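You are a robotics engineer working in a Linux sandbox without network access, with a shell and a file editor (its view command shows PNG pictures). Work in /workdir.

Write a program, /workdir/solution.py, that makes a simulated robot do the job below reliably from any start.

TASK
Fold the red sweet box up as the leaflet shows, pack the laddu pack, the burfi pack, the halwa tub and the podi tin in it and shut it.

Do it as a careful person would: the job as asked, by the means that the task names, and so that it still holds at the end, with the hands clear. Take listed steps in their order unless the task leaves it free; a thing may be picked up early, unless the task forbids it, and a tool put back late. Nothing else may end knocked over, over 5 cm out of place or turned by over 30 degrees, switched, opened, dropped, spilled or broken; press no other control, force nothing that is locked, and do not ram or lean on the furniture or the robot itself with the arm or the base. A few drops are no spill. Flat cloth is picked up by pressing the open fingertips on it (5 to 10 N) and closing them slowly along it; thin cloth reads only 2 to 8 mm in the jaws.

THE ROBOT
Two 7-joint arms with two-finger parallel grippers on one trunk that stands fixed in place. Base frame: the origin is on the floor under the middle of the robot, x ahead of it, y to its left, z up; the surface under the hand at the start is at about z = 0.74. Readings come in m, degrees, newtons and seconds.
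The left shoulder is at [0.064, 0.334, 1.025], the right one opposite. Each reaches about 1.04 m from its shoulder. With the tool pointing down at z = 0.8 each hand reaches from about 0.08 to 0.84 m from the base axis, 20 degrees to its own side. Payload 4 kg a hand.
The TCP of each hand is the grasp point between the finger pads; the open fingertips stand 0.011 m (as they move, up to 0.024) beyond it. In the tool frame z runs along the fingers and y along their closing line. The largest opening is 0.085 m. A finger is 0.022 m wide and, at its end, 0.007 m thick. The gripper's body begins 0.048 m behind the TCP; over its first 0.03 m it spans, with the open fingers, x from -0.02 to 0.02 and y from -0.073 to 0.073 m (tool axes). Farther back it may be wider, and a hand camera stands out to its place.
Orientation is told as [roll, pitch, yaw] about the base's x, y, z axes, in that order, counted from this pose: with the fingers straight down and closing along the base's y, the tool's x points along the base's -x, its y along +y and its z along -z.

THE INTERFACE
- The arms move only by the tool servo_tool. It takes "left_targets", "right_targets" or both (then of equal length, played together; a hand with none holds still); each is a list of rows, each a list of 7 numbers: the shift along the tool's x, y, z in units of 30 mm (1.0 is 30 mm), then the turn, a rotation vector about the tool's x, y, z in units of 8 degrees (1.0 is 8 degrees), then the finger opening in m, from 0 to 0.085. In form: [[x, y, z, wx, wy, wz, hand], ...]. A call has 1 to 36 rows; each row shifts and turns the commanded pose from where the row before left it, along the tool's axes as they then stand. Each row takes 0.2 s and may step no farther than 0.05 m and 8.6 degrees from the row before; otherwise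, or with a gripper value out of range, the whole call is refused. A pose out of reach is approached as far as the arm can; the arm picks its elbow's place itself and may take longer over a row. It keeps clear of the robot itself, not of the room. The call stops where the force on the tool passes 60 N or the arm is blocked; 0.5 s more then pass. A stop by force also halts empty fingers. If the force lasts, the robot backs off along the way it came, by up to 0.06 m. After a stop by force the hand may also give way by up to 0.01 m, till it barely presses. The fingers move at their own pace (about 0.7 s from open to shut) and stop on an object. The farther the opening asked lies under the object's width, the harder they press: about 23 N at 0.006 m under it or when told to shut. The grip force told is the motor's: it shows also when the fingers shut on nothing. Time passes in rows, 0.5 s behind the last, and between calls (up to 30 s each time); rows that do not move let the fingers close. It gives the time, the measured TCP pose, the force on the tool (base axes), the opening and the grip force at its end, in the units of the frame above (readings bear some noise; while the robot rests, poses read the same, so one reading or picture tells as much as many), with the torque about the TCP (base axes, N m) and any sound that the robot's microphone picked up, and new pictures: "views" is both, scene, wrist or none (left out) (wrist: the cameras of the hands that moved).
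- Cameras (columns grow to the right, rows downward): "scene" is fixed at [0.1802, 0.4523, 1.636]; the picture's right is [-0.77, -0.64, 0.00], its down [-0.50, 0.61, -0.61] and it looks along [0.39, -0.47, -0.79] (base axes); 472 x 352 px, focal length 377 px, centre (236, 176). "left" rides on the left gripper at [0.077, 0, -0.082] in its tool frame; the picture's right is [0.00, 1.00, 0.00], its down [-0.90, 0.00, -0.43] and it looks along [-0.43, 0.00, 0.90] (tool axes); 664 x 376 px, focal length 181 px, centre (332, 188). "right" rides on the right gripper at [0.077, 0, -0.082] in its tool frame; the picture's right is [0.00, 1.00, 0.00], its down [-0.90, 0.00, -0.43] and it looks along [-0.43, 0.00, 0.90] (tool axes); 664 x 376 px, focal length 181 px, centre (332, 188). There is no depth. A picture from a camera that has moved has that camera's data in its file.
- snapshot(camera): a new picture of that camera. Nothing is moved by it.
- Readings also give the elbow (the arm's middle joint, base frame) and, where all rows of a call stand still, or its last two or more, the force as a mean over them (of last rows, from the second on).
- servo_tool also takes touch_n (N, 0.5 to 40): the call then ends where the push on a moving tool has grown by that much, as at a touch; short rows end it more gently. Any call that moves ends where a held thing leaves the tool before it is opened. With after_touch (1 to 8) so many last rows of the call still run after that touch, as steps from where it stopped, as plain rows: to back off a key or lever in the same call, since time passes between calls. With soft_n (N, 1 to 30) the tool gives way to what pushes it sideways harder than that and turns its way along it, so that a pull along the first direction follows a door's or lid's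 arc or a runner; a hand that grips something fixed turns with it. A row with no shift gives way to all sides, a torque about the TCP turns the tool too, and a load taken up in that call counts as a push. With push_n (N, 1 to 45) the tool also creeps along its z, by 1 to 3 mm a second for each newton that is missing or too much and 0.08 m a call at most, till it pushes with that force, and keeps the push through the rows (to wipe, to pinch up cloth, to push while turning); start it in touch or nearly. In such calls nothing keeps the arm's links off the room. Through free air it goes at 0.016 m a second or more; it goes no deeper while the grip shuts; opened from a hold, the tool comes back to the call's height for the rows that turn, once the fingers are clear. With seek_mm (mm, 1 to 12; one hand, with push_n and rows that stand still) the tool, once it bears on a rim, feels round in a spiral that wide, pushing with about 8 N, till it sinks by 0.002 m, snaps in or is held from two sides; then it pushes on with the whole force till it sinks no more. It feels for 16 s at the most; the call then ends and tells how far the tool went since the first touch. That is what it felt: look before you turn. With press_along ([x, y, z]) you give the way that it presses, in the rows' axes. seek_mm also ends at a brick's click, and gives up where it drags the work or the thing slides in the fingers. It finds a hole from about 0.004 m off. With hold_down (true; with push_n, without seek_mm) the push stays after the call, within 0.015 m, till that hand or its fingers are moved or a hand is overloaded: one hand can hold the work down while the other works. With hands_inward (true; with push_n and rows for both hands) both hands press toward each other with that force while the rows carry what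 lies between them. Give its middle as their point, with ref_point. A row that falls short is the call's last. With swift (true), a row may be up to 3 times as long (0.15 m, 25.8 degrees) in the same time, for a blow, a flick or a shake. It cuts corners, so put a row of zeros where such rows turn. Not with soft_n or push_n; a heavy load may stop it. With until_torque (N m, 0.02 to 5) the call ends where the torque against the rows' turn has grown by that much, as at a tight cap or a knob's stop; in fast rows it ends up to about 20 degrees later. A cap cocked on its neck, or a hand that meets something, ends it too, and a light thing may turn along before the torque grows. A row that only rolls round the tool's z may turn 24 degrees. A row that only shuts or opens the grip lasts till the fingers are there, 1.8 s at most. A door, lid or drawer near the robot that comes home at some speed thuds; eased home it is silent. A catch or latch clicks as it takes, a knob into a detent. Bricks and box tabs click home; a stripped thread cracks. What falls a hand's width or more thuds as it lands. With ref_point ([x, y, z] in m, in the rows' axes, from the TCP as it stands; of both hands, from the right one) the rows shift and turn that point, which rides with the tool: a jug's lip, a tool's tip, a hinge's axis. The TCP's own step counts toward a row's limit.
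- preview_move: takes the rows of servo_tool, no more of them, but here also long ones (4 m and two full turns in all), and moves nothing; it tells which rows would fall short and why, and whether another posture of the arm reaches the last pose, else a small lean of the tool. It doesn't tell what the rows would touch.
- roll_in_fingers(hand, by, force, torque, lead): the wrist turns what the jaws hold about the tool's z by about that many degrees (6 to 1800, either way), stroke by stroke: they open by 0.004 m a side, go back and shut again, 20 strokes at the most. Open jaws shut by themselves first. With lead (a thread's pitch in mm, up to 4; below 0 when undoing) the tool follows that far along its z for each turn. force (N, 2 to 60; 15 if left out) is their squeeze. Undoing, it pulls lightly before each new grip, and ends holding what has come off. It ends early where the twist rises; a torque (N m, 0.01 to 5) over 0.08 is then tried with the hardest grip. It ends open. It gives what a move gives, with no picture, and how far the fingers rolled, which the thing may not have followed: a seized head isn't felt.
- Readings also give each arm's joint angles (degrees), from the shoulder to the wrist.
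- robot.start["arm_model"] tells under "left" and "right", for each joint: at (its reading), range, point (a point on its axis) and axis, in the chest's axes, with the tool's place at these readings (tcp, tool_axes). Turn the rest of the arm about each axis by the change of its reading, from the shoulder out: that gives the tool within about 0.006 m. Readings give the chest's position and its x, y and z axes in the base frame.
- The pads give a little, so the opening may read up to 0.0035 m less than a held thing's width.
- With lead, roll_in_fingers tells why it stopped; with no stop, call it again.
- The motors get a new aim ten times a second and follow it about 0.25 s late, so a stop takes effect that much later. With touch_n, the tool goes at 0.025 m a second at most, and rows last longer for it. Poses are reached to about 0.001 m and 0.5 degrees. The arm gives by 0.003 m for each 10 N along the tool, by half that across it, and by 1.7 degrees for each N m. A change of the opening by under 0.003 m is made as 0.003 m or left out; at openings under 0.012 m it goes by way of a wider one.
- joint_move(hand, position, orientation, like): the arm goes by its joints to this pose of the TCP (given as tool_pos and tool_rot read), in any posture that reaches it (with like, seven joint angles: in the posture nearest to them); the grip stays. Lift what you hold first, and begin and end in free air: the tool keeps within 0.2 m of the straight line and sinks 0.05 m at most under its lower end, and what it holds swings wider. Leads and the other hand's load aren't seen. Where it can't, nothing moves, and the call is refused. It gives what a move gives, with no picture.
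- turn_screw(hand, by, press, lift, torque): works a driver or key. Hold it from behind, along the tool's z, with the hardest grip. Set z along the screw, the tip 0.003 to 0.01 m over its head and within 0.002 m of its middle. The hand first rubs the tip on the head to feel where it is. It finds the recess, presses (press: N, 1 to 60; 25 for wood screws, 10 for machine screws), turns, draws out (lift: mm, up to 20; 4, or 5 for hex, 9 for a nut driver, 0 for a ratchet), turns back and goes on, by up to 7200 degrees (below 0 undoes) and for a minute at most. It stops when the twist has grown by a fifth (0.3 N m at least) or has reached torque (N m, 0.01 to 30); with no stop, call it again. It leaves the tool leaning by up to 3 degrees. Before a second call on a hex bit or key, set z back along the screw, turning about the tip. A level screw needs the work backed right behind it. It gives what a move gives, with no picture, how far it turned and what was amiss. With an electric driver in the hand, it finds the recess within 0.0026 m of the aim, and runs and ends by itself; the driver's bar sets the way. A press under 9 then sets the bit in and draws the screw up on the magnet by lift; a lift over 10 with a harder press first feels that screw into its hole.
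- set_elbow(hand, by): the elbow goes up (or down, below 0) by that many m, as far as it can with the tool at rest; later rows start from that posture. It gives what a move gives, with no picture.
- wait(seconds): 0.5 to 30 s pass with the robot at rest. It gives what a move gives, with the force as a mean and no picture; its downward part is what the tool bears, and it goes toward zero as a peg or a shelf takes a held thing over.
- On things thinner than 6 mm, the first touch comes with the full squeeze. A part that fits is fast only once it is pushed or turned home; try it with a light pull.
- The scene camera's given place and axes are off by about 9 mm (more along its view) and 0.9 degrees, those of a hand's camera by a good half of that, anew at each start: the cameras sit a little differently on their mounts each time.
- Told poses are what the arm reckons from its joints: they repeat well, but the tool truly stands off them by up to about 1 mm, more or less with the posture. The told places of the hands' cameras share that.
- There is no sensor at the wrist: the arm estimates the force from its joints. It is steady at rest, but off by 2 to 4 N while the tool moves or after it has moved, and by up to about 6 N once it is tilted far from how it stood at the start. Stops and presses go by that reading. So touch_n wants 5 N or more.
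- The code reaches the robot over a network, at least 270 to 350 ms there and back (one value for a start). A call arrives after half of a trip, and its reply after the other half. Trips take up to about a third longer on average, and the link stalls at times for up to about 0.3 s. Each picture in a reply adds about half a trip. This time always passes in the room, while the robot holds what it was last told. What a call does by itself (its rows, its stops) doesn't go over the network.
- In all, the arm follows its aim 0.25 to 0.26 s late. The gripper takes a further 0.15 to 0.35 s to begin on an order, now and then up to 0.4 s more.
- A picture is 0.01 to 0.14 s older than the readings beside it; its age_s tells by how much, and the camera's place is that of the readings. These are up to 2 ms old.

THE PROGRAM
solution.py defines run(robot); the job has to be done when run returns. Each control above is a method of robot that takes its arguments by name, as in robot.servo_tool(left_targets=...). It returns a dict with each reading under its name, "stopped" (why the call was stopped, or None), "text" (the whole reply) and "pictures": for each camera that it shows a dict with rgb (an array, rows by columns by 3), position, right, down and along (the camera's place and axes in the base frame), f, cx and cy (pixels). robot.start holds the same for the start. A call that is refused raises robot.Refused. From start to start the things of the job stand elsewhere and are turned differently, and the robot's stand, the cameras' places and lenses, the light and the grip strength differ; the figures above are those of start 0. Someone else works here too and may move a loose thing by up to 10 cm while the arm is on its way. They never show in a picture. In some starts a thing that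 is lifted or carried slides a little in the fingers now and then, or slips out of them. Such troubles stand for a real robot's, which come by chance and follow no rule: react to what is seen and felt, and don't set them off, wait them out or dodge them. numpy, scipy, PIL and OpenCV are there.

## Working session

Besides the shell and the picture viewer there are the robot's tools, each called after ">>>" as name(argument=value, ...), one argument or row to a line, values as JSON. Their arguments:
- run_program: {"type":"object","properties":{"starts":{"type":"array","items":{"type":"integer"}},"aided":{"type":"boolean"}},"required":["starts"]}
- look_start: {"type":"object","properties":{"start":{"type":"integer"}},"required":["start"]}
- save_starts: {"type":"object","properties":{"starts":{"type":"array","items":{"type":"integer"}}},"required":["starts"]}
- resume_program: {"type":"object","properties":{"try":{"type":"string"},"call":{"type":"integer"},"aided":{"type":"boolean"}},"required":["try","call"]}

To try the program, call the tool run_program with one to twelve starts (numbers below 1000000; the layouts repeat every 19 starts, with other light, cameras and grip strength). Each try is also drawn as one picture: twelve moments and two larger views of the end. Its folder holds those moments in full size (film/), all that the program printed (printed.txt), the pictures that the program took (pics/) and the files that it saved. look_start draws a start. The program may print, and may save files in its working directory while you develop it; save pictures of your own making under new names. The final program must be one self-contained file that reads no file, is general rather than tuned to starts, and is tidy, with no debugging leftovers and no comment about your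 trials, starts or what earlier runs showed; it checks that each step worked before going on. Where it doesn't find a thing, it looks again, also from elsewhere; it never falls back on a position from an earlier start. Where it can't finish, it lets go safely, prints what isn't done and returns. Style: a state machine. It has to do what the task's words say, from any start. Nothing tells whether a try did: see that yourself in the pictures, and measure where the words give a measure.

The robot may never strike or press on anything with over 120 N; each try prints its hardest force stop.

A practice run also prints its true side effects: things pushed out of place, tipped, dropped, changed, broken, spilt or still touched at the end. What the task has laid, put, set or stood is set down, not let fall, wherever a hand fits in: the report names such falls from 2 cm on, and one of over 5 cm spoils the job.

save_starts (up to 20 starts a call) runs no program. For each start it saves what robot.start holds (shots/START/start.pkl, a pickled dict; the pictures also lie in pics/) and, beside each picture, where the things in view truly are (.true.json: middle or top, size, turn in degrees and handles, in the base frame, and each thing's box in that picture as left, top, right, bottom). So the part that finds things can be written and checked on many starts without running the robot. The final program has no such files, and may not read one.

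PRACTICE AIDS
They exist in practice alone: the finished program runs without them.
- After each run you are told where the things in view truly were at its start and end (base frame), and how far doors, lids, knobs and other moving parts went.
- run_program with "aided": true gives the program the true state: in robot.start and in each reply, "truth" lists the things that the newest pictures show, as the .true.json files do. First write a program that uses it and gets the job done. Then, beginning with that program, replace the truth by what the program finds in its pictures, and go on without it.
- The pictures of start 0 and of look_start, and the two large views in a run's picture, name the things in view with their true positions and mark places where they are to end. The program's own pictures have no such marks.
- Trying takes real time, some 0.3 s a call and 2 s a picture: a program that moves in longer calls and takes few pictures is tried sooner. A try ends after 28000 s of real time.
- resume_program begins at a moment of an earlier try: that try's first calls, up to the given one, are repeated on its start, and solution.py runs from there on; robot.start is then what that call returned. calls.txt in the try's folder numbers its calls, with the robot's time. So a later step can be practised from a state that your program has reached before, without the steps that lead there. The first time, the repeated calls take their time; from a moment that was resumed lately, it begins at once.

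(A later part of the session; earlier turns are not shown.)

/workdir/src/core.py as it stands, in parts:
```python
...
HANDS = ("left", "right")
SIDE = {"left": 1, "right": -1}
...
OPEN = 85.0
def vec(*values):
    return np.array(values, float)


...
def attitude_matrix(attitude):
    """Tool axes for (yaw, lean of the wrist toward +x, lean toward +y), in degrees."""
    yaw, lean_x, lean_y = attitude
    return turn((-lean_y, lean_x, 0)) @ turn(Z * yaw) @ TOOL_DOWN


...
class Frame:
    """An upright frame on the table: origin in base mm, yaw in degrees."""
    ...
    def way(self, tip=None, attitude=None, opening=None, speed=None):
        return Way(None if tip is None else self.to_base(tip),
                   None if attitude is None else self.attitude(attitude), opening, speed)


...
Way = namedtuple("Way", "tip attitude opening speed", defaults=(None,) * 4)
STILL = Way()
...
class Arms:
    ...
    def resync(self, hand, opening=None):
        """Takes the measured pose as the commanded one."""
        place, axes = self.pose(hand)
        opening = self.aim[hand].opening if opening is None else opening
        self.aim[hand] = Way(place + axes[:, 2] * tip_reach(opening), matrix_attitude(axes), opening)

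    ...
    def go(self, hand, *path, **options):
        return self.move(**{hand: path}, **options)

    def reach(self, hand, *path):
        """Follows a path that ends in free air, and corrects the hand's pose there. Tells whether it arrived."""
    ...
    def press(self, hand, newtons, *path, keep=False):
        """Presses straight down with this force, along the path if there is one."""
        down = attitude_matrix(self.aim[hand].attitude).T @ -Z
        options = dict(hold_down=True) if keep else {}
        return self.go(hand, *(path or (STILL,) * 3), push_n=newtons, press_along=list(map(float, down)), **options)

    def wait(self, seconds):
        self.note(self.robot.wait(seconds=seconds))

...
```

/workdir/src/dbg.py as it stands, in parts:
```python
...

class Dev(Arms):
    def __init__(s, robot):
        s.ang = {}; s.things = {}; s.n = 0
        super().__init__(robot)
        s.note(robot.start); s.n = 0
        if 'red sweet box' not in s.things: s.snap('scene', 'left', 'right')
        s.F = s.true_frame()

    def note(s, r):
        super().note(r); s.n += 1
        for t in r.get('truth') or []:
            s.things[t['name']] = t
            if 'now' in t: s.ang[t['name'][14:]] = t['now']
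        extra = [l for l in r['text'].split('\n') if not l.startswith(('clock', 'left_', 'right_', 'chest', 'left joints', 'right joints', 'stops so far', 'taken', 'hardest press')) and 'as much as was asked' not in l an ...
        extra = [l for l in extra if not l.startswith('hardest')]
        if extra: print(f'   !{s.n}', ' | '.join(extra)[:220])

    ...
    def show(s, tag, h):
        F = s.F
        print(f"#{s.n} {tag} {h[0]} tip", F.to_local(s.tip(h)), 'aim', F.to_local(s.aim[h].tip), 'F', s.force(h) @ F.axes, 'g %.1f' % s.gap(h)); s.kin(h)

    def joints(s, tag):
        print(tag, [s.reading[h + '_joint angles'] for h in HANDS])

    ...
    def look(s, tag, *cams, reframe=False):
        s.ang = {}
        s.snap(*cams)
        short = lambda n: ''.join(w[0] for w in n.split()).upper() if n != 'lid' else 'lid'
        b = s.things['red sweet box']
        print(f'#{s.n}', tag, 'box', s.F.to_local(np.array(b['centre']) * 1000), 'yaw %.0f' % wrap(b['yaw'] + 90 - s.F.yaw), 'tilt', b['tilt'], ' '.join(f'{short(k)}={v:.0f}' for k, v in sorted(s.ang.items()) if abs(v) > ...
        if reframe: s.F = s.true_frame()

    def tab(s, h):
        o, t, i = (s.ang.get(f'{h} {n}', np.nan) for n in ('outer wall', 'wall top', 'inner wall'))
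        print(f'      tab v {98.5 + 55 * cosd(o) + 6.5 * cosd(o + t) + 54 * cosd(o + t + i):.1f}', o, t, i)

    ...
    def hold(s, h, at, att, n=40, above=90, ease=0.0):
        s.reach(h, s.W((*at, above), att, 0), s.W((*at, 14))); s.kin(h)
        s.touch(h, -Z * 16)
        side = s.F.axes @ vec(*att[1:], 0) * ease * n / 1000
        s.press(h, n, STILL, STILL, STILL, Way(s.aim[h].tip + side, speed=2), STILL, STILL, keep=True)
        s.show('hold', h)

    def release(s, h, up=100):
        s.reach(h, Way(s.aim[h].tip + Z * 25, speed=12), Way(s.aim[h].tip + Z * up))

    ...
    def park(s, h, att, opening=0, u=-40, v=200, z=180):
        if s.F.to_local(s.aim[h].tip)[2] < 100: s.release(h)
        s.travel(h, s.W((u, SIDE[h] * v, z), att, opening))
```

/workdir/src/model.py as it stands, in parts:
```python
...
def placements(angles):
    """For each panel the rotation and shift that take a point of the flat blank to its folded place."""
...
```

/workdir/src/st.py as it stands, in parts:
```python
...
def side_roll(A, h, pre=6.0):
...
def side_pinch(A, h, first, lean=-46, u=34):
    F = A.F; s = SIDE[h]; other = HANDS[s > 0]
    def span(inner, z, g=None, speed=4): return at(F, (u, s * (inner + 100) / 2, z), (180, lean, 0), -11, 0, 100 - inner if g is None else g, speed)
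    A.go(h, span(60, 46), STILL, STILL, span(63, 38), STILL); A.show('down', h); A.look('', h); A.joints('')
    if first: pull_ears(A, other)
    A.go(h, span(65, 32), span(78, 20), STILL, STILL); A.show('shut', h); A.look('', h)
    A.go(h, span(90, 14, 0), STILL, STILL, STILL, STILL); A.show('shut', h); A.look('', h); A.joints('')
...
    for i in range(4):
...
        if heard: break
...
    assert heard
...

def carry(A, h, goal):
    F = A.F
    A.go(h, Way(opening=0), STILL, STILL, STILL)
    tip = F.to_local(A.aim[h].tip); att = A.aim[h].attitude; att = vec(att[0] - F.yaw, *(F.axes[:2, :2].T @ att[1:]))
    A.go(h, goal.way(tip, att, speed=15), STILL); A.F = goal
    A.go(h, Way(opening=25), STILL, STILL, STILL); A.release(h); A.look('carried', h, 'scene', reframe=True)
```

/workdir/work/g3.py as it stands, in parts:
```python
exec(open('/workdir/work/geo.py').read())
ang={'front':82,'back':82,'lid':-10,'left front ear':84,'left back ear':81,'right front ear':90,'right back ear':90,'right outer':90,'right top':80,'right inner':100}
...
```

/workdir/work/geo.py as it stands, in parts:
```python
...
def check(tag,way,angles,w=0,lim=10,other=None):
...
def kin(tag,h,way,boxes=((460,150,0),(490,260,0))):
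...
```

View /workdir/work/maps.png

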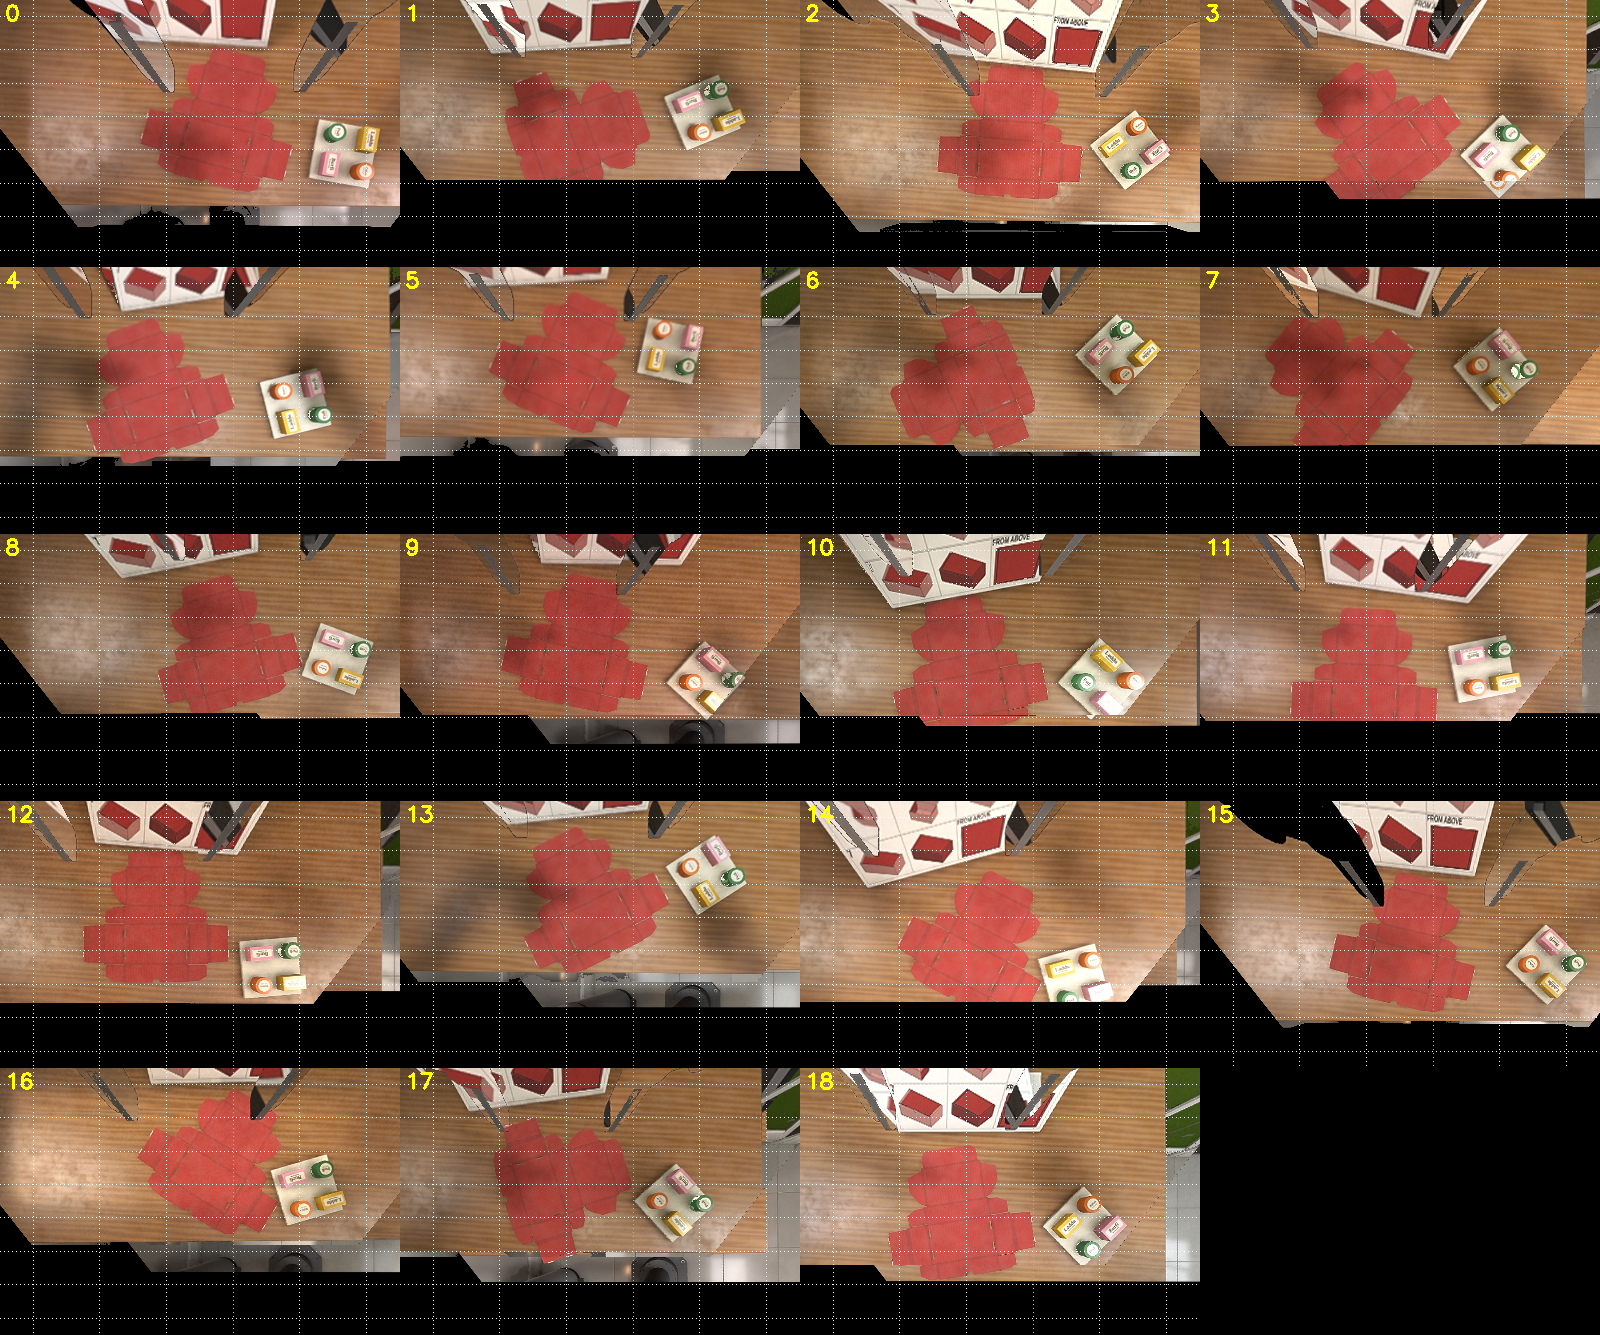

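View /workdir/runs/039_start2/film.png

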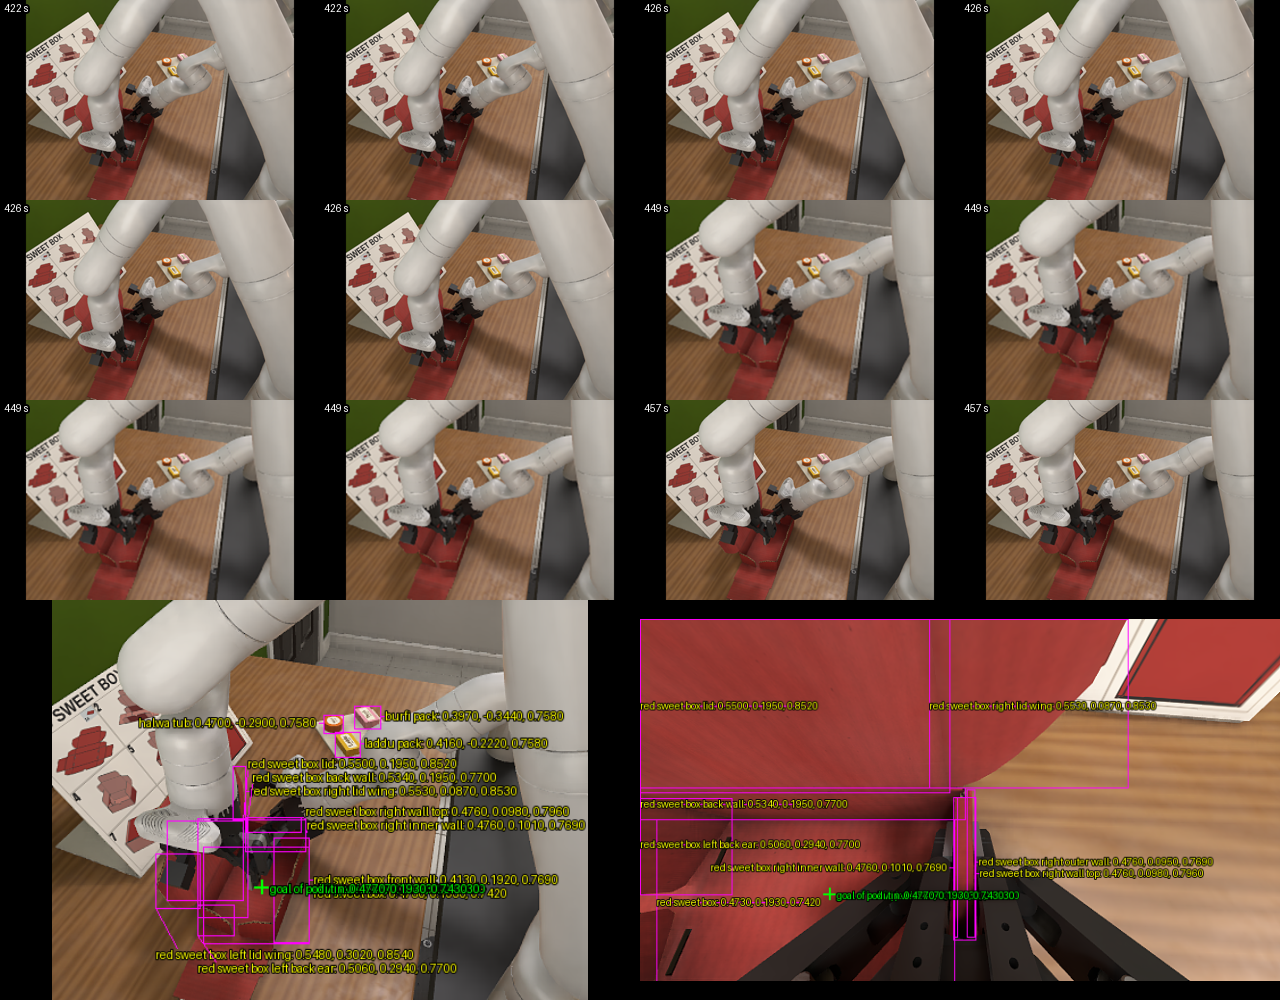

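```bash
cd /workdir/src; cat t11.py; python3 - <<'E'
import re
s=open('st.py').read()
i=s.index("    A.go(h, span(90, 12, 12.5), STILL, STILL, span(90, -15, 12.5)"); j=s.index("def carry")
s=s[:i]+'''    if first: A.go(other, Way(opening=OPEN), STILL, STILL, STILL); A.release(other)
    A.resync(h); heard = False
    for i in range(4):
        A.press(h, 40, *[STILL] * 8); A.show('press', h); heard |= 'click' in A.reading['text']; A.look('', h); A.tab(h)
        if heard: break
        A.go(h, Way(A.aim[h].tip - Z * 12, opening=12.5), STILL, STILL, STILL, STILL); A.show('loose', h); heard |= 'click' in A.reading['text']; A.look('', h); A.tab(h)
        A.go(h, Way(opening=0), STILL, STILL, STILL, Way(A.aim[h].tip + Z * 12)); heard |= 'click' in A.reading['text']
    assert heard
    A.go(h, Way(opening=13), STILL, STILL, STILL, span(90, 22, 13), STILL); A.show('up', h); A.look('', h); A.joints('')

'''+s[j:]
open('st.py','w').write(s)
E
cat > t14.py <<'E'

def run(robot):
    A = Dev(robot)
    A.resync('left', 0.0)
    side_pinch(A, 'right', True)
    A.park('left', (270, 0, 15), v=230, z=200)
    carry(A, 'right', Frame(515, 110, 740, 0))
    A.park('right', (90, 0, -15), v=120, z=140)
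    A.hold('right', (-8, -45), (90, 0, -15), 30, ease=6)
    side_roll(A, 'left'); side_pinch(A, 'left', False)
    A.go('left', Way(opening=25), STILL, STILL, STILL); A.release('left'); A.release('right', 150); A.look('end', 'left', 'right', 'scene')
E
cat core.py model.py dbg.py st.py t14.py > ../solution.py
```

```text
def run(robot):
    A = Dev(robot)
    side_wall(A, 'left')
    A.release('right', 120); A.look('end', 'left', 'right', 'scene')
```

>>> resume_program(
  try="032_start2",
  call=182,
  aided=true,
)

```text
start 2: the program ran to its end; ended at 530 s after 84 calls; force stops 0; side effects: none; picture: runs/040_start2/film.png
truly, at the start (base frame, m): red sweet box middle [0.377, 0.075, 0.741], turned -94.0 degrees; laddu pack middle [0.416, -0.222, 0.758], turned -52.0 degrees; red sweet box inside top [0.381, 0.075, 0.743], turned -94.0 degrees; burfi pack middle [0.397, -0.344, 0.758], turned -52.0 degrees; halwa tub middle [0.47, -0.29, 0.758], turned -52.0 degrees; podi tin middle [0.343, -0.275, 0.758], turned -52.0 degrees; red sweet box right outer wall middle [0.369, -0.051, 0.741], turned to -0.0 degrees (shut 90.0, open 0.0); red sweet box right wall top middle [0.367, -0.081, 0.741], turned to 0.0 degrees (shut 90.0, open 0.0); red sweet box right back ear middle [0.454, -0.051, 0.741], turned to 0.0 degrees (shut 90.0, open 0.0); red sweet box right front ear middle [0.284, -0.04, 0.741], turned to -0.0 degrees (shut 90.0, open 0.0); red sweet box back wall middle [0.463, 0.07, 0.741], turned to -0.0 degrees (shut 90.0, open 0.0); red sweet box right inner wall middle [0.365, -0.112, 0.741], turned to 0.0 degrees (shut 90.0, open 0.0); red sweet box front wall middle [0.291, 0.081, 0.741], turned to 0.0 degrees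 (shut 90.0, open 0.0); draining board middle [0.406, -0.283, 0.744], turned -52.0 degrees; red sweet box right lid wing middle [0.543, -0.043, 0.741], turned to 0.0 degrees (shut 90.0, open 0.0); red sweet box lid middle [0.548, 0.064, 0.741], turned to -0.0 degrees (shut 90.0, open 0.0)
truly, at the end (base frame, m): red sweet box middle [0.512, 0.105, 0.741], turned -90.0 degrees; red sweet box inside top [0.516, 0.105, 0.743], turned -90.0 degrees; halwa tub middle [0.47, -0.29, 0.758], turned -52.0 degrees; red sweet box left lid wing middle [0.586, 0.212, 0.854], turned to -1.3 degrees (shut 90.0, open 0.0); red sweet box left wall top middle [0.512, 0.201, 0.796], turned to 92.5 degrees (shut 90.0, open 0.0); red sweet box lid middle [0.586, 0.105, 0.852], turned to -12.9 degrees (shut 90.0, open 0.0); red sweet box tuck flap middle [0.607, 0.105, 0.931], turned to -6.2 degrees (shut 90.0, open 0.0); red sweet box left outer wall middle [0.512, 0.204, 0.769], turned to 89.5 degrees (shut 90.0, open 0.0); red sweet box right lid wing middle [0.586, -0.002, 0.854], turned to 0.0 degrees (shut 90.0, open 0.0); red sweet box left inner wall middle [0.512, 0.197, 0.769], turned to 86.7 degrees (shut 90.0, open 0.0); red sweet box right wall top middle [0.512, 0.01, 0.796], turned to 93.2 degrees (shut 90.0, open 0.0); red sweet box left front ear middle [0.479, 0.2, 0.768], turned to 89.5 degrees (shut 90.0, open 0.0); red sweet box right inner wall middle [0.512, 0.014, 0.769], turned to 86.1 degrees (shut 90.0, open 0.0); red sweet box back wall middle [0.572, 0.105, 0.769], turned to 89.3 degrees (shut 90.0, open 0.0); red sweet box right outer wall middle [0.512, 0.007, 0.769], turned to 89.5 degrees (shut 90.0, open 0.0); red sweet box right back ear middle [0.546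, 0.01, 0.768], turned to 89.5 degrees (shut 90.0, open 0.0)
truly, parts that move: red sweet box right outer wall turns from 90 (shut) to 0 (open) degrees: -0 at the start, -0 to 90.6 on the way, 89.5 at the end; red sweet box right wall top turns from 90 (shut) to 0 (open) degrees: 0 at the start, 0 to 94.9 on the way, 93.2 at the end; red sweet box right back ear turns from 90 (shut) to 0 (open) degrees: 0 at the start, 0 to 91.5 on the way, 89.5 at the end; red sweet box right front ear turns from 90 (shut) to 0 (open) degrees: -0 at the start, -0 to 90.9 on the way, 89.5 at the end; red sweet box back wall turns from 90 (shut) to 0 (open) degrees: -0 at the start, -0 to 90.4 on the way, 89.3 at the end; red sweet box right inner wall turns from 90 (shut) to 0 (open) degrees: 0 at the start, 0 to 136.1 on the way, 86.1 at the end; red sweet box front wall turns from 90 (shut) to 0 (open) degrees: 0 at the start, 0 to 89.3 on the way, 89.3 at the end; red sweet box right lid wing turns from 90 (shut) to 0 (open) degrees: 0 at the start, 0 to 0 on the way, 0 at the end
OW=90 LWT=17 RBE=90 RIW=86 ROW=90 RWT=93
#62 down l tip [41.5 80.5 46.9] aim [41.6 81.5 45.9] F [0.4 0.7 4.2] g 37.1
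   KIN left swivel -21 [0.2571, 0.0941, 1.3121] [51.3, 46.4, 30.8, 137.0, -5.4, -38.4, -31.0]
#63  box [1. 0. 1.] yaw 0 tilt 0 FW=88 LBE=90 LFE=90 LIW=111 LOW=90 LWT=15 RBE=90 RIW=86 ROW=90 RWT=93
 [[51.3, 46.4, 30.8, 137.0, -5.4, -38.4, -31.0], [33.9, 49.9, -0.8, 87.0, -20.4, 35.8, -108.1]]
#64 shut l tip [40.5 87.3 27.6] aim [40.6 87.3 27.5] F [-0.7 -0.5  3.1] g 24.1
   KIN left swivel -21 [0.274, 0.0871, 1.2931] [49.7, 50.0, 29.5, 137.5, -5.5, -42.3, -32.0]
#65  box [1. 0. 1.] yaw 0 tilt 0 LBE=90 LFE=90 LIW=137 LOW=90 LWT=19 RBE=90 RFE=90 RIW=86 ROW=90 RWT=93
#66 shut l tip [40.9 92.  23.4] aim [40.7 92.  23.6] F [ 1.1 -0.2  1.2] g 15.1
   KIN left swivel -21 [0.284, 0.0901, 1.2882] [48.0, 50.8, 28.8, 138.1, -4.5, -44.6, -32.4]
#67  box [1. 0. 1.] yaw 0 tilt 0 LBE=90 LFE=90 LIW=128 LOW=91 LWT=44 RBE=90 RFE=90 RIW=86 ROW=90 RWT=93
 [[48.0, 50.8, 28.8, 138.1, -4.5, -44.6, -32.4], [33.9, 49.9, -0.8, 87.0, -20.4, 35.8, -108.1]]
#68 press l tip [41.4 94.8 17.5] aim [41.2 94.8 17.7] F [-8.   7.8 39.9] g 9.7
   KIN left swivel -21 [0.2879, 0.0849, 1.2799] [48.1, 52.2, 28.5, 137.7, -6.0, -45.0, -32.6]
#69  box [2. 0. 1.] yaw 0 tilt 0 FW=88 LBE=90 LFE=90 LIW=110 LOW=90 LWT=70 RBE=90 RIW=86 ROW=90 RWT=93
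      tab v 92.5 90.0 69.6 110.5
   !70 heard: click, click
#70 loose l tip [40.4 92.6 12.9] aim [41.2 94.8  5.7] F [-9.9  6.3 55.9] g 13.7
   KIN left swivel -20 [0.2931, 0.095, 1.2849] [46.3, 51.4, 27.6, 137.0, -3.6, -43.5, -32.7]
#71  box [2. 0. 1.] yaw 0 tilt 0 FW=89 LBE=90 LFE=90 LIW=86 LOW=90 LWT=94 RBE=90 RIW=86 ROW=90 RWT=93
      tab v 92.3 90.4 94.0 86.3
#73 press l tip [40.6 94.9 12.9] aim [40.4 94.9 13.2] F [-6.2  7.8 36.9] g 9.7
   KIN left swivel -20 [0.2889, 0.091, 1.2848] [47.3, 51.4, 28.0, 136.7, -5.0, -42.1, -32.2]
#74  box [2. 0. 1.] yaw 0 tilt 0 FW=89 LBE=90 LFE=90 LIW=86 LOW=90 LWT=95 RBE=90 RIW=86 ROW=90 RWT=93
      tab v 92.5 89.6 95.0 85.5
#75 up l tip [43.  92.7 16.4] aim [41.6 95.  29.9] F [0.3 4.6 8.6] g 13.7
   KIN left swivel -21 [0.295, 0.0859, 1.275] [47.1, 53.2, 27.8, 138.5, -5.3, -48.5, -32.2]
#76  box [2. 0. 1.] yaw 0 tilt 0 FW=89 LBE=90 LFE=90 LIW=86 LOW=90 LWT=94 RBE=90 RIW=86 ROW=90 RWT=93
 [[47.1, 53.2, 27.8, 138.5, -5.3, -48.5, -32.2], [33.9, 49.9, -0.8, 87.0, -20.4, 35.7, -108.1]]
#84 end box [ 1. -1.  1.] yaw 0 tilt 0 BW=89 LBE=90 LFE=90 LIW=87 LLW=-1 LOW=90 LWT=92 lid=-13 RBE=90 RIW=86 ROW=90 RWT=93 TF=-6
```

```bash
cd /workdir; head -n 62 runs/040_start2/printed.txt | cut -c1-170 | grep -v '^ \[\['; tail -n 3 runs/040_start2/calls.txt
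```

```text
#1 down r tip [ 41.6 -81.5  46.9] aim [ 41.6 -81.5  45.9] F [ 1.5 -0.5  4.6] g 37.1
#2  box [0. 0. 1.] yaw 0 tilt 0 BW=73 FW=76 LBE=81 LFE=84 lid=-10 RBE=90 RFE=90 RIW=107 ROW=90 RWT=20
#7 ears l tip [ 1.3 98.5 52.5] aim [-0. 98. 48.] F [0.2 0.3 9.1] g 87.5
#8  box [0. 0. 1.] yaw 0 tilt 0 BW=83 LBE=81 LFE=84 RBE=90 RFE=90 RIW=109 RWT=20
#9 ears l tip [ 5.2 98.1 50.1] aim [ 5.2 98.1 49.7] F [0.9 0.4 4.5] g 57.2
#10  box [0. 0. 1.] yaw 0 tilt 0 BW=90 LBE=82 LFE=84 LLW=-1 RBE=90 RFE=90 RIW=109 ROW=90 RWT=19
#11 shut r tip [ 40.6 -87.7  27.9] aim [ 41.6 -89.   27.9] F [ 0.7 -1.2  3.6] g 23.0
#12  box [0. 0. 1.] yaw 0 tilt 0 BW=90 LBE=82 LFE=84 LLW=-1 RFE=90 RIW=136 ROW=90 RWT=21
#13 shut r tip [ 40.8 -94.7  21.9] aim [ 41.6 -95.   21.9] F [-0.9 -1.1  5. ] g 9.7
#14  box [-0. -1.  1.] yaw 0 tilt 0 BW=90 LBE=82 LFE=84 LLW=-1 RFE=90 RIW=122 ROW=90 RWT=57
#18 press r tip [ 41.9 -95.   17.9] aim [ 41.7 -95.   18.1] F [-7.2 -5.7 38.5] g 9.7
#19  box [ 1. -0.  2.] yaw 0 tilt 0 BW=90 FW=86 LBE=80 LFE=83 LLW=-1 lid=-14 RFE=90 RIW=105 ROW=90 RWT=75 TF=-6
      tab v 92.5 89.8 75.2 105.1
   !20 heard: click, click
#20 loose r tip [ 40.1 -92.8  12.2] aim [ 41.7 -95.    6.1] F [-8.5 -7.7 50.3] g 13.3
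#21  box [ 1. -0.  1.] yaw 0 tilt 0 BW=90 FW=87 LBE=80 LFE=83 LLW=-1 lid=-14 RFE=90 RIW=86 ROW=90 RWT=94 TF=-6
      tab v 92.5 90.4 94.1 86.4
#23 press r tip [ 43.  -89.8  12.6] aim [ 42.8 -89.8  12.8] F [ 0.8 -0.7 43.1] g 9.7
#24  box [2.1 4.  3. ] yaw 1 tilt 1 BW=90 FW=88 LBE=80 LFE=83 LLW=-1 lid=-14 RFE=90 RIW=86 ROW=90 RWT=95 TF=-6
      tab v 92.5 89.6 94.9 85.6
#25 up r tip [ 41.5 -96.2  15.8] aim [ 41.6 -95.   29.9] F [ 5.6  1.6 14.9] g 14.0
#26  box [0. 1. 7.] yaw 0 tilt 3 BW=90 FW=88 LBE=80 LFE=83 LLW=-1 lid=-13 RFE=90 RIW=86 ROW=90 RWT=95 TF=-6
#35 carried box [-4. -4.  1.] yaw 0 tilt 0 BW=90 FW=88 LLW=-1 lid=-13 RFE=90 RIW=86 ROW=90 RWT=93 TF=-6
#42 hold r tip [ -8.6 -44.6   5.2] aim [ -8.6 -44.6   5.2] F [-8.4 -4.5 29.7] g 0.0
#48 edge l tip [ -0.1 218.4   0.9] aim [ -0.1 218.4   0.9] F [0.7 3.2 0.4] g 0.0
   spot [ -0.  210.4   0.9]
#49 lift l tip [ -0.4 195.5  44.9] aim [ -0.  192.8  43. ] F [-1.6  8.5  3.4] g 0.0
#50  box [1. 0. 1.] yaw 0 tilt 0 BW=90 FW=88 LBE=80 LIW=39 LWT=16 RFE=90 RIW=86 ROW=90 RWT=93
#53 rest box [1. 0. 1.] yaw 0 tilt 0 BW=90 FW=88 LIW=18 LWT=3 lid=-13 RIW=86 ROW=90 RWT=93
#54 up l tip [ -0.1 173.3  63.7] aim [  0.  173.3  64.1] F [-2.2  2.7 -0.5] g 0.0
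#55  box [1. 0. 1.] yaw 0 tilt 0 BW=89 FW=88 LFE=83 LIW=42 LOW=25 LWT=16 RFE=90 RIW=86 ROW=90 RWT=93
#56 over l tip [10.3 69.3 79.1] aim [10.8 70.  79.3] F [-0.9  3.2  3.2] g 0.0
#57  box [1. 0. 1.] yaw 0 tilt 0 FW=88 LBE=90 LIW=53 LLW=-1 LOW=90 LWT=14 RBE=90 RIW=86 ROW=90 RWT=93
#58 open l tip [10.3 96.4 80.2] aim [10.8 97.5 79.3] F [-1.5 -1.   1.7] g 55.4
#59  box [1. 0. 1.] yaw 0 tilt 0 FW=88 LBE=89 LIW=56 LLW=-1 LOW=89 LWT=14 RBE=90 RIW=86 ROW=90 RWT=93
#60 down l tip [29.1 86.2 55.4] aim [29.7 87.5 55.2] F [-1.3  1.5  3.3] g 55.1
#61  box [1. 0. 1.] yaw 0 tilt 0 FW=88 LBE=90 LFE=90 LIW=93 LOW=90 LWT=17 RBE=90 RIW=86 ROW=90 RWT=93
#62 down l tip [41.5 80.5 46.9] aim [41.6 81.5 45.9] F [0.4 0.7 4.2] g 37.1
   KIN left swivel -21 [0.2571, 0.0941, 1.3121] [51.3, 46.4, 30.8, 137.0, -5.4, -38.4, -31.0]
#63  box [1. 0. 1.] yaw 0 tilt 0 FW=88 LBE=90 LFE=90 LIW=111 LOW=90 LWT=15 RBE=90 RIW=86 ROW=90 RWT=93
#64 shut l tip [40.5 87.3 27.6] aim [40.6 87.3 27.5] F [-0.7 -0.5  3.1] g 24.1
   KIN left swivel -21 [0.274, 0.0871, 1.2931] [49.7, 50.0, 29.5, 137.5, -5.5, -42.3, -32.0]
#65  box [1. 0. 1.] yaw 0 tilt 0 LBE=90 LFE=90 LIW=137 LOW=90 LWT=19 RBE=90 RFE=90 RIW=86 ROW=90 RWT=93
#66 shut l tip [40.9 92.  23.4] aim [40.7 92.  23.6] F [ 1.1 -0.2  1.2] g 15.1
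   KIN left swivel -21 [0.284, 0.0901, 1.2882] [48.0, 50.8, 28.8, 138.1, -4.5, -44.6, -32.4]
#67  box [1. 0. 1.] yaw 0 tilt 0 LBE=90 LFE=90 LIW=128 LOW=91 LWT=44 RBE=90 RFE=90 RIW=86 ROW=90 RWT=93
#68 press l tip [41.4 94.8 17.5] aim [41.2 94.8 17.7] F [-8.   7.8 39.9] g 9.7
   KIN left swivel -21 [0.2879, 0.0849, 1.2799] [48.1, 52.2, 28.5, 137.7, -6.0, -45.0, -32.6]
#69  box [2. 0. 1.] yaw 0 tilt 0 FW=88 LBE=90 LFE=90 LIW=110 LOW=90 LWT=70 RBE=90 RIW=86 ROW=90 RWT=93
      tab v 92.5 90.0 69.6 110.5
   !70 heard: click, click
#70 loose l tip [40.4 92.6 12.9] aim [41.2 94.8  5.7] F [-9.9  6.3 55.9] g 13.7
   KIN left swivel -20 [0.2931, 0.095, 1.2849] [46.3, 51.4, 27.6, 137.0, -3.6, -43.5, -32.7]
#71  box [2. 0. 1.] yaw 0 tilt 0 FW=89 LBE=90 LFE=90 LIW=86 LOW=90 LWT=94 RBE=90 RIW=86 ROW=90 RWT=93
      tab v 92.3 90.4 94.0 86.3
#73 press l tip [40.6 94.9 12.9] aim [40.4 94.9 13.2] F [-6.2  7.8 36.9] g 9.7
   KIN left swivel -20 [0.2889, 0.091, 1.2848] [47.3, 51.4, 28.0, 136.7, -5.0, -42.1, -32.2]
264 528.3 s snapshot
265 528.7 s snapshot
266 529.2 s snapshot
```

View /workdir/runs/040_start2/film.png

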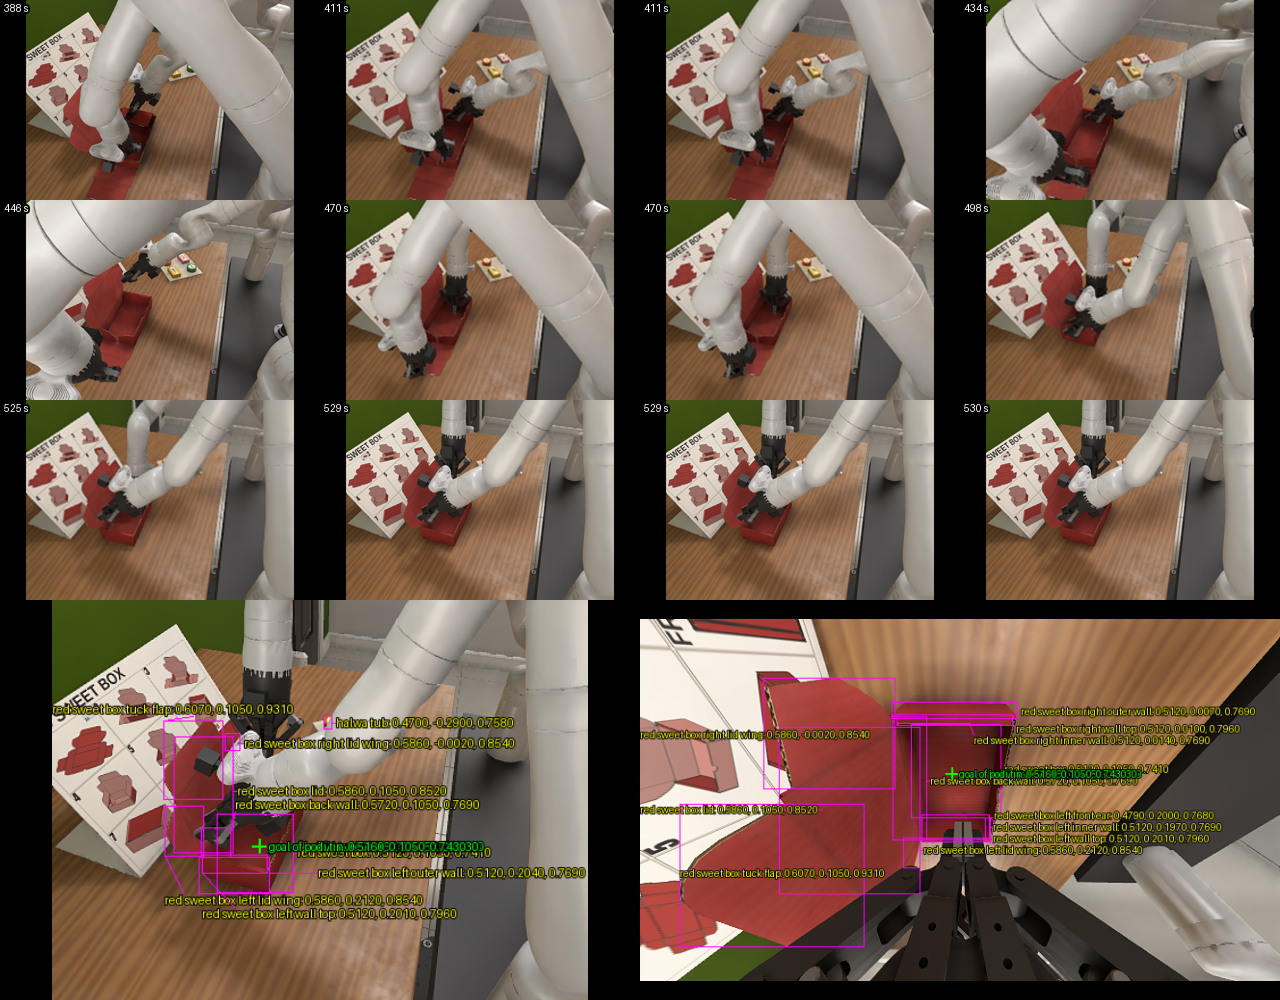

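```bash
cd /workdir
cd src; cat >> st.py <<'E'

UP = {'front': 89, 'back': 89, **{f'{h} {n}': 90 for h in HANDS for n in ('outer', 'top', 'inner', 'front ear', 'back ear')}}

def behind(F, angles, panel, point, att, speed=10, gap=0.0):
    R, t = placements(angles)[panel]; n = R[:, 2]; T = attitude_matrix(att)
    sup = 11 * abs(T[:, 0] @ n) + 8 * abs(T[:, 1] @ n)
    return F.way(R @ vec(*point, 0) + t - n * (sup + gap), att, 0, speed)

def wing_way(F, h, w, lid):
    s = SIDE[h]
    return behind(F, {**UP, 'lid': lid, h + ' wing': w}, h + ' wing', (166, s * np.interp(w, (0, 90), (117, 123))), (180 + 90 * s, np.interp(w, (0, 90, 140), (10, 0, -8)), s * np.interp(w, (0, 60, 140), (35, 45, 45))))
E
cat > ../work/g4.py <<'E'
exec(open('/workdir/work/geo.py').read())
s=open('/workdir/src/st.py').read(); exec(s[s.index('UP = '):])
F0=Frame(0,0,0,0)
for h in HANDS[::-1]:
    sd=SIDE[h]; hold=Way(vec(-3,0,5),(180-90*sd,0,-sd*20),0)
    check('hold',hold,{**UP,'lid':-13}); kin('hold',HANDS[sd>0],hold,((515,110,0),(480,60,0)))
    for w,lid in ((-25,-13),(0,-13),(30,-4),(60,-4),(90,-8),(120,-16),(145,-22),(155,-25)):
        W=wing_way(F0,h,w,lid); check(f'{h} {w}',W,{**UP,'lid':lid,h+' wing':max(w,0)},lim=8,other=hold)
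        if w in (0,145): kin('',h,W,((515,110,0),(480,60,0)))
E
python3 ../work/g4.py | sed 's/np.float64//g'
```

```text
hold [-3.  0.  5.] (270, 0, 20) pad+/base 0 pad+/table 1 knuckle+/lid 5 pad-/base 0 pad-/table 1 knuckle-/front 8
   kin hold left j4 103 j5 -37 j6 33 j7 -71 ey 265 | j4 107 j5 -41 j6 29 j7 -74 ey 232
right -25 [  95.2 -109.2  101.2] ((90.0), (10.0), (-35.0)) knuckle+/RW 0 | hands 109
right 0 [  82.6 -117.   104.3] ((90.0), (10.0), (-35.0)) pad+/RW 0 knuckle+/RW 0 pad-/RW 7 knuckle-/RW 7 | hands 107
   kin  right j4 68 j5 -40 j6 67 j7 -84 ey -259 | j4 79 j5 -41 j6 65 j7 -76 ey -287
right 30 [  59.4 -121.   108.6] ((90.0), (6.666666666666667), (-40.0)) pad+/RW 0 knuckle+/RW 8 pad-/RW 7 | hands 101
right 60 [  41.2 -114.6  110.2] ((90.0), (3.333333333333334), (-45.0)) pad+/RW 0 pad-/RW 4 | hands 90
right 90 [ 32.5 -96.2 113.4] ((90.0), (0.0), (-45.0)) pad+/RW 0 pad-/RW 0 | hands 70
right 120 [ 40.4 -78.  116.7] ((90.0), (-4.8), (-45.0)) pad+/RW 4 pad-/RW 0 | hands 54
right 145 [ 55.  -62.3 115. ] ((90.0), (-8.0), (-45.0)) pad+/RW 5 pad-/RW 0 | hands 46
   kin  right j4 97 j5 -73 j6 42 j7 -48 ey -248 | j4 107 j5 -76 j6 43 j7 -39 ey -277
right 155 [ 62.9 -57.6 112.8] ((90.0), (-8.0), (-45.0)) pad+/RW 6 pad-/RW 0 knuckle-/lid 8 knuckle-/RW 7 | hands 49
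hold [-3.  0.  5.] (90, 0, -20) pad+/base 0 pad+/table 1 knuckle+/front 8 pad-/base 0 pad-/table 1 knuckle-/lid 5
   kin hold right j4 82 j5 -28 j6 36 j7 -104 ey -137 | j4 95 j5 -34 j6 30 j7 -94 ey -161
left -25 [ 95.2 109.2 101.2] ((270.0), (10.0), (35.0)) knuckle-/LW 0 | hands 109
left 0 [ 82.6 117.  104.3] ((270.0), (10.0), (35.0)) pad+/LW 7 knuckle+/LW 7 pad-/LW 0 knuckle-/LW 0 | hands 107
   kin  left j4 70 j5 -34 j6 77 j7 -68 ey 381 | j4 81 j5 -36 j6 70 j7 -68 ey 353
left 30 [ 59.4 121.  108.6] ((270.0), (6.666666666666667), (40.0)) pad+/LW 7 pad-/LW 0 knuckle-/LW 8 | hands 101
left 60 [ 41.2 114.6 110.2] ((270.0), (3.333333333333334), (45.0)) pad+/LW 4 pad-/LW 0 | hands 90
left 90 [ 32.5  96.2 113.4] ((270.0), (0.0), (45.0)) pad+/LW 0 pad-/LW 0 | hands 70
left 120 [ 40.4  78.  116.7] ((270.0), (-4.8), (45.0)) pad+/LW 0 pad-/LW 4 | hands 54
left 145 [ 55.   62.3 115. ] ((270.0), (-8.0), (45.0)) pad+/LW 0 pad-/LW 5 | hands 46
   kin  left j4 100 j5 -60 j6 56 j7 -37 ey 379 | j4 108 j5 -66 j6 51 j7 -34 ey 349
left 155 [ 62.9  57.6 112.8] ((270.0), (-8.0), (45.0)) pad+/LW 0 knuckle+/lid 8 knuckle+/LW 7 pad-/LW 6 | hands 49
```

```bash
cd /workdir/src; python3 - <<'E'
s=open('st.py').read()
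s=s[:s.index('def wing_way')]+'''def wing_way(F, h, w, lid):
    s = SIDE[h]
    return behind(F, {**UP, 'lid': lid, h + ' wing': w}, h + ' wing', (166, s * np.interp(w, (0, 90), (119, 123))), (180 + 90 * s, np.interp(w, (0, 90, 140), (16, 0, -8)), s * 46))

def wing(A, h, top=146):
    F = A.F; s = SIDE[h]; other = HANDS[s > 0]
    A.park(h, (180 + 90 * s, 0, s * 30), u=40, v=220, z=160)
    A.park(other, (180 - 90 * s, 0, -s * 20), u=-10, v=40, z=130)
    A.hold(other, (-3, 0), (180 - 90 * s, 0, -s * 20), 30, ease=6); A.look('', other)
    lid = A.ang['lid']
    first = wing_way(F, h, -30, lid)
    A.reach(h, Way(first.tip + F.axes @ vec(0, s * 50, 20), first.attitude), first)
    L = lambda w: np.interp(w, (0, 30, 70, 100, 146), (lid, -4, -4, -9, -20))
    for ws in ((-10, 0, 15, 30), (45, 60, 75, 90), (105, 120), (130, 140, top)):
        A.go(h, *[wing_way(F, h, w, L(w)) for w in ws], STILL); A.show(f'wing {ws[-1]}', h); A.look('', other, h)
    A.wait(6)
    A.go(h, *[wing_way(F, h, w, L(w)) for w in (130, 110, 90, 70, 55)])
    A.reach(h, Way(A.aim[h].tip + F.axes @ vec(0, s * 70, 30))); A.look('free', other, h)
    A.reach(other, A.W((-8, 0, 30), speed=12), A.W((-25, 0, 100)))
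'''
open('st.py','w').write(s)
E
cat > t15.py <<'E'

def run(robot):
    A = Dev(robot)
    A.resync('right', 0.0)
    A.reach('left', A.W((-30, 150, 170)))
    wing(A, 'right'); wing(A, 'left'); A.look('end', 'scene')
E
cat core.py model.py dbg.py st.py t15.py > ../solution.py
```

```text
(no output)
```

>>> resume_program(
  try="040_start2",
  call=266,
  aided=true,
)

```text
start 2: the program crashed; ended at 559 s after 12 calls; force stops 0; side effects: sweet box is still touched; picture: runs/041_start2/film.png
truly, at the start (base frame, m): red sweet box middle [0.377, 0.075, 0.741], turned -94.0 degrees; laddu pack middle [0.416, -0.222, 0.758], turned -52.0 degrees; red sweet box inside top [0.381, 0.075, 0.743], turned -94.0 degrees; burfi pack middle [0.397, -0.344, 0.758], turned -52.0 degrees; halwa tub middle [0.47, -0.29, 0.758], turned -52.0 degrees; podi tin middle [0.343, -0.275, 0.758], turned -52.0 degrees; red sweet box right outer wall middle [0.369, -0.051, 0.741], turned to -0.0 degrees (shut 90.0, open 0.0); red sweet box right wall top middle [0.367, -0.081, 0.741], turned to 0.0 degrees (shut 90.0, open 0.0); red sweet box right back ear middle [0.454, -0.051, 0.741], turned to 0.0 degrees (shut 90.0, open 0.0); red sweet box right front ear middle [0.284, -0.04, 0.741], turned to -0.0 degrees (shut 90.0, open 0.0); red sweet box back wall middle [0.463, 0.07, 0.741], turned to -0.0 degrees (shut 90.0, open 0.0); red sweet box right inner wall middle [0.365, -0.112, 0.741], turned to 0.0 degrees (shut 90.0, open 0.0); red sweet box front wall middle [0.291, 0.081, 0.741], turned to 0.0 degrees (shut 90.0, open 0.0); draining board middle [0.406, -0.283, 0.744], turned -52.0 degrees; red sweet box right lid wing middle [0.543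, -0.043, 0.741], turned to 0.0 degrees (shut 90.0, open 0.0); red sweet box lid middle [0.548, 0.064, 0.741], turned to -0.0 degrees (shut 90.0, open 0.0)
truly, at the end (base frame, m): red sweet box middle [0.513, 0.105, 0.741], turned -90.0 degrees; laddu pack middle [0.416, -0.222, 0.758], turned -52.0 degrees; red sweet box inside top [0.517, 0.105, 0.743], turned -90.0 degrees; burfi pack middle [0.397, -0.344, 0.758], turned -52.0 degrees; halwa tub middle [0.47, -0.29, 0.758], turned -52.0 degrees; podi tin middle [0.343, -0.275, 0.758], turned -52.0 degrees; red sweet box front wall middle [0.453, 0.105, 0.769], turned to 89.4 degrees (shut 90.0, open 0.0); red sweet box back wall middle [0.572, 0.105, 0.769], turned to 89.3 degrees (shut 90.0, open 0.0); red sweet box left inner wall middle [0.513, 0.197, 0.769], turned to 86.7 degrees (shut 90.0, open 0.0); red sweet box left outer wall middle [0.513, 0.204, 0.769], turned to 89.5 degrees (shut 90.0, open 0.0); red sweet box left wall top middle [0.513, 0.2, 0.796], turned to 92.5 degrees (shut 90.0, open 0.0); red sweet box right inner wall middle [0.513, 0.014, 0.769], turned to 86.1 degrees (shut 90.0, open 0.0); red sweet box right outer wall middle [0.513, 0.007, 0.769], turned to 89.5 degrees (shut 90.0, open 0.0); red sweet box right wall top middle [0.513, 0.01, 0.796], turned to 93.2 degrees (shut 90.0, open 0.0); red sweet box lid middle [0.586, 0.105, 0.852], turned to -12.9 degrees (shut 90.0, open 0.0); red sweet box right lid wing middle [0.586, -0.002, 0.854], turned to 0.0 degrees (shut 90.0, open 0.0)
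truly, parts that move: red sweet box right outer wall turns from 90 (shut) to 0 (open) degrees: -0 at the start, -0 to 90.6 on the way, 89.5 at the end; red sweet box right wall top turns from 90 (shut) to 0 (open) degrees: 0 at the start, 0 to 94.9 on the way, 93.2 at the end; red sweet box right back ear turns from 90 (shut) to 0 (open) degrees: 0 at the start, 0 to 91.5 on the way, 89.5 at the end; red sweet box right front ear turns from 90 (shut) to 0 (open) degrees: -0 at the start, -0 to 90.9 on the way, 89.5 at the end; red sweet box back wall turns from 90 (shut) to 0 (open) degrees: -0 at the start, -0 to 90.4 on the way, 89.3 at the end; red sweet box right inner wall turns from 90 (shut) to 0 (open) degrees: 0 at the start, 0 to 136.1 on the way, 86.1 at the end; red sweet box front wall turns from 90 (shut) to 0 (open) degrees: 0 at the start, 0 to 89.4 on the way, 89.4 at the end; red sweet box right lid wing turns from 90 (shut) to 0 (open) degrees: 0 at the start, 0 to 0 on the way, 0 at the end
   !1 left hand out of reach, approached as far as the arm can: row 3 (row 3: joint 4 at its end (1 is at the shoulder); short by 0.01 m and 0.0 degrees)
   !2 left hand out of reach, approached as far as the arm can: row 1 (row 1: joint 4 at its end (1 is at the shoulder); short by 0.007 m and 0.0 degrees)
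   !4 left hand out of reach, approached as far as the arm can: row 1 (row 1: joint 4 at its end (1 is at the shoulder); short by 0.005 m and 1.0 degrees)
#11 hold l tip [-3.8 -0.2  6.4] aim [-3.8 -0.2  6.4] F [-6.7  0.2 30.4] g 0.0
#12  box [1. 0. 1.] yaw 0 tilt 0 BW=89 FW=89 LBE=90 LFE=90 LIW=87 LOW=90 LWT=92 RBE=90 RIW=86 ROW=90 RWT=93
Traceback (most recent call last):
  File "solution.py", line 565, in run
    wing(A, 'right'); wing(A, 'left'); A.look('end', 'scene')
    ~~~~^^^^^^^^^^^^
  File "solution.py", line 550, in wing
    lid = A.ang['lid']
          ~~~~~^^^^^^^
KeyError: 'lid'
```

```bash
cd /workdir/src; python3 - <<'E'
s=open('dbg.py').read()
s=s.replace("s.ang = {}; s.things = {}; s.n = 0","s.ang = {}; s.known = {}; s.things = {}; s.n = 0")
s=s.replace("if 'now' in t: s.ang[t['name'][14:]] = t['now']","if 'now' in t: s.ang[t['name'][14:]] = s.known[t['name'][14:]] = t['now']")
s=s.replace("if abs(v) > 0.5))","if abs(v) > 0.5 and (s.only is None or any(w in k for w in s.only))))")
s=s.replace("class Dev(Arms):\n","class Dev(Arms):\n    only = None\n")
open('dbg.py','w').write(s)
s=open('st.py').read()
s=s.replace("""    A.hold(other, (-3, 0), (180 - 90 * s, 0, -s * 20), 30, ease=6); A.look('', other)
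    lid = A.ang['lid']""","""    A.look('', h, 'scene'); lid = A.known['lid']
    A.hold(other, (-3, 0), (180 - 90 * s, 0, -s * 20), 30, ease=6)""")
open('st.py','w').write(s)
E
cat > t15.py <<'E'

def run(robot):
    A = Dev(robot); A.only = ('lid', 'flap')
    A.resync('right', 0.0); A.resync('left', 0.0)
    wing(A, 'right'); wing(A, 'left'); A.look('end', 'scene')
E
cat core.py model.py dbg.py st.py t15.py > ../solution.py
```

```text
(no output)
```

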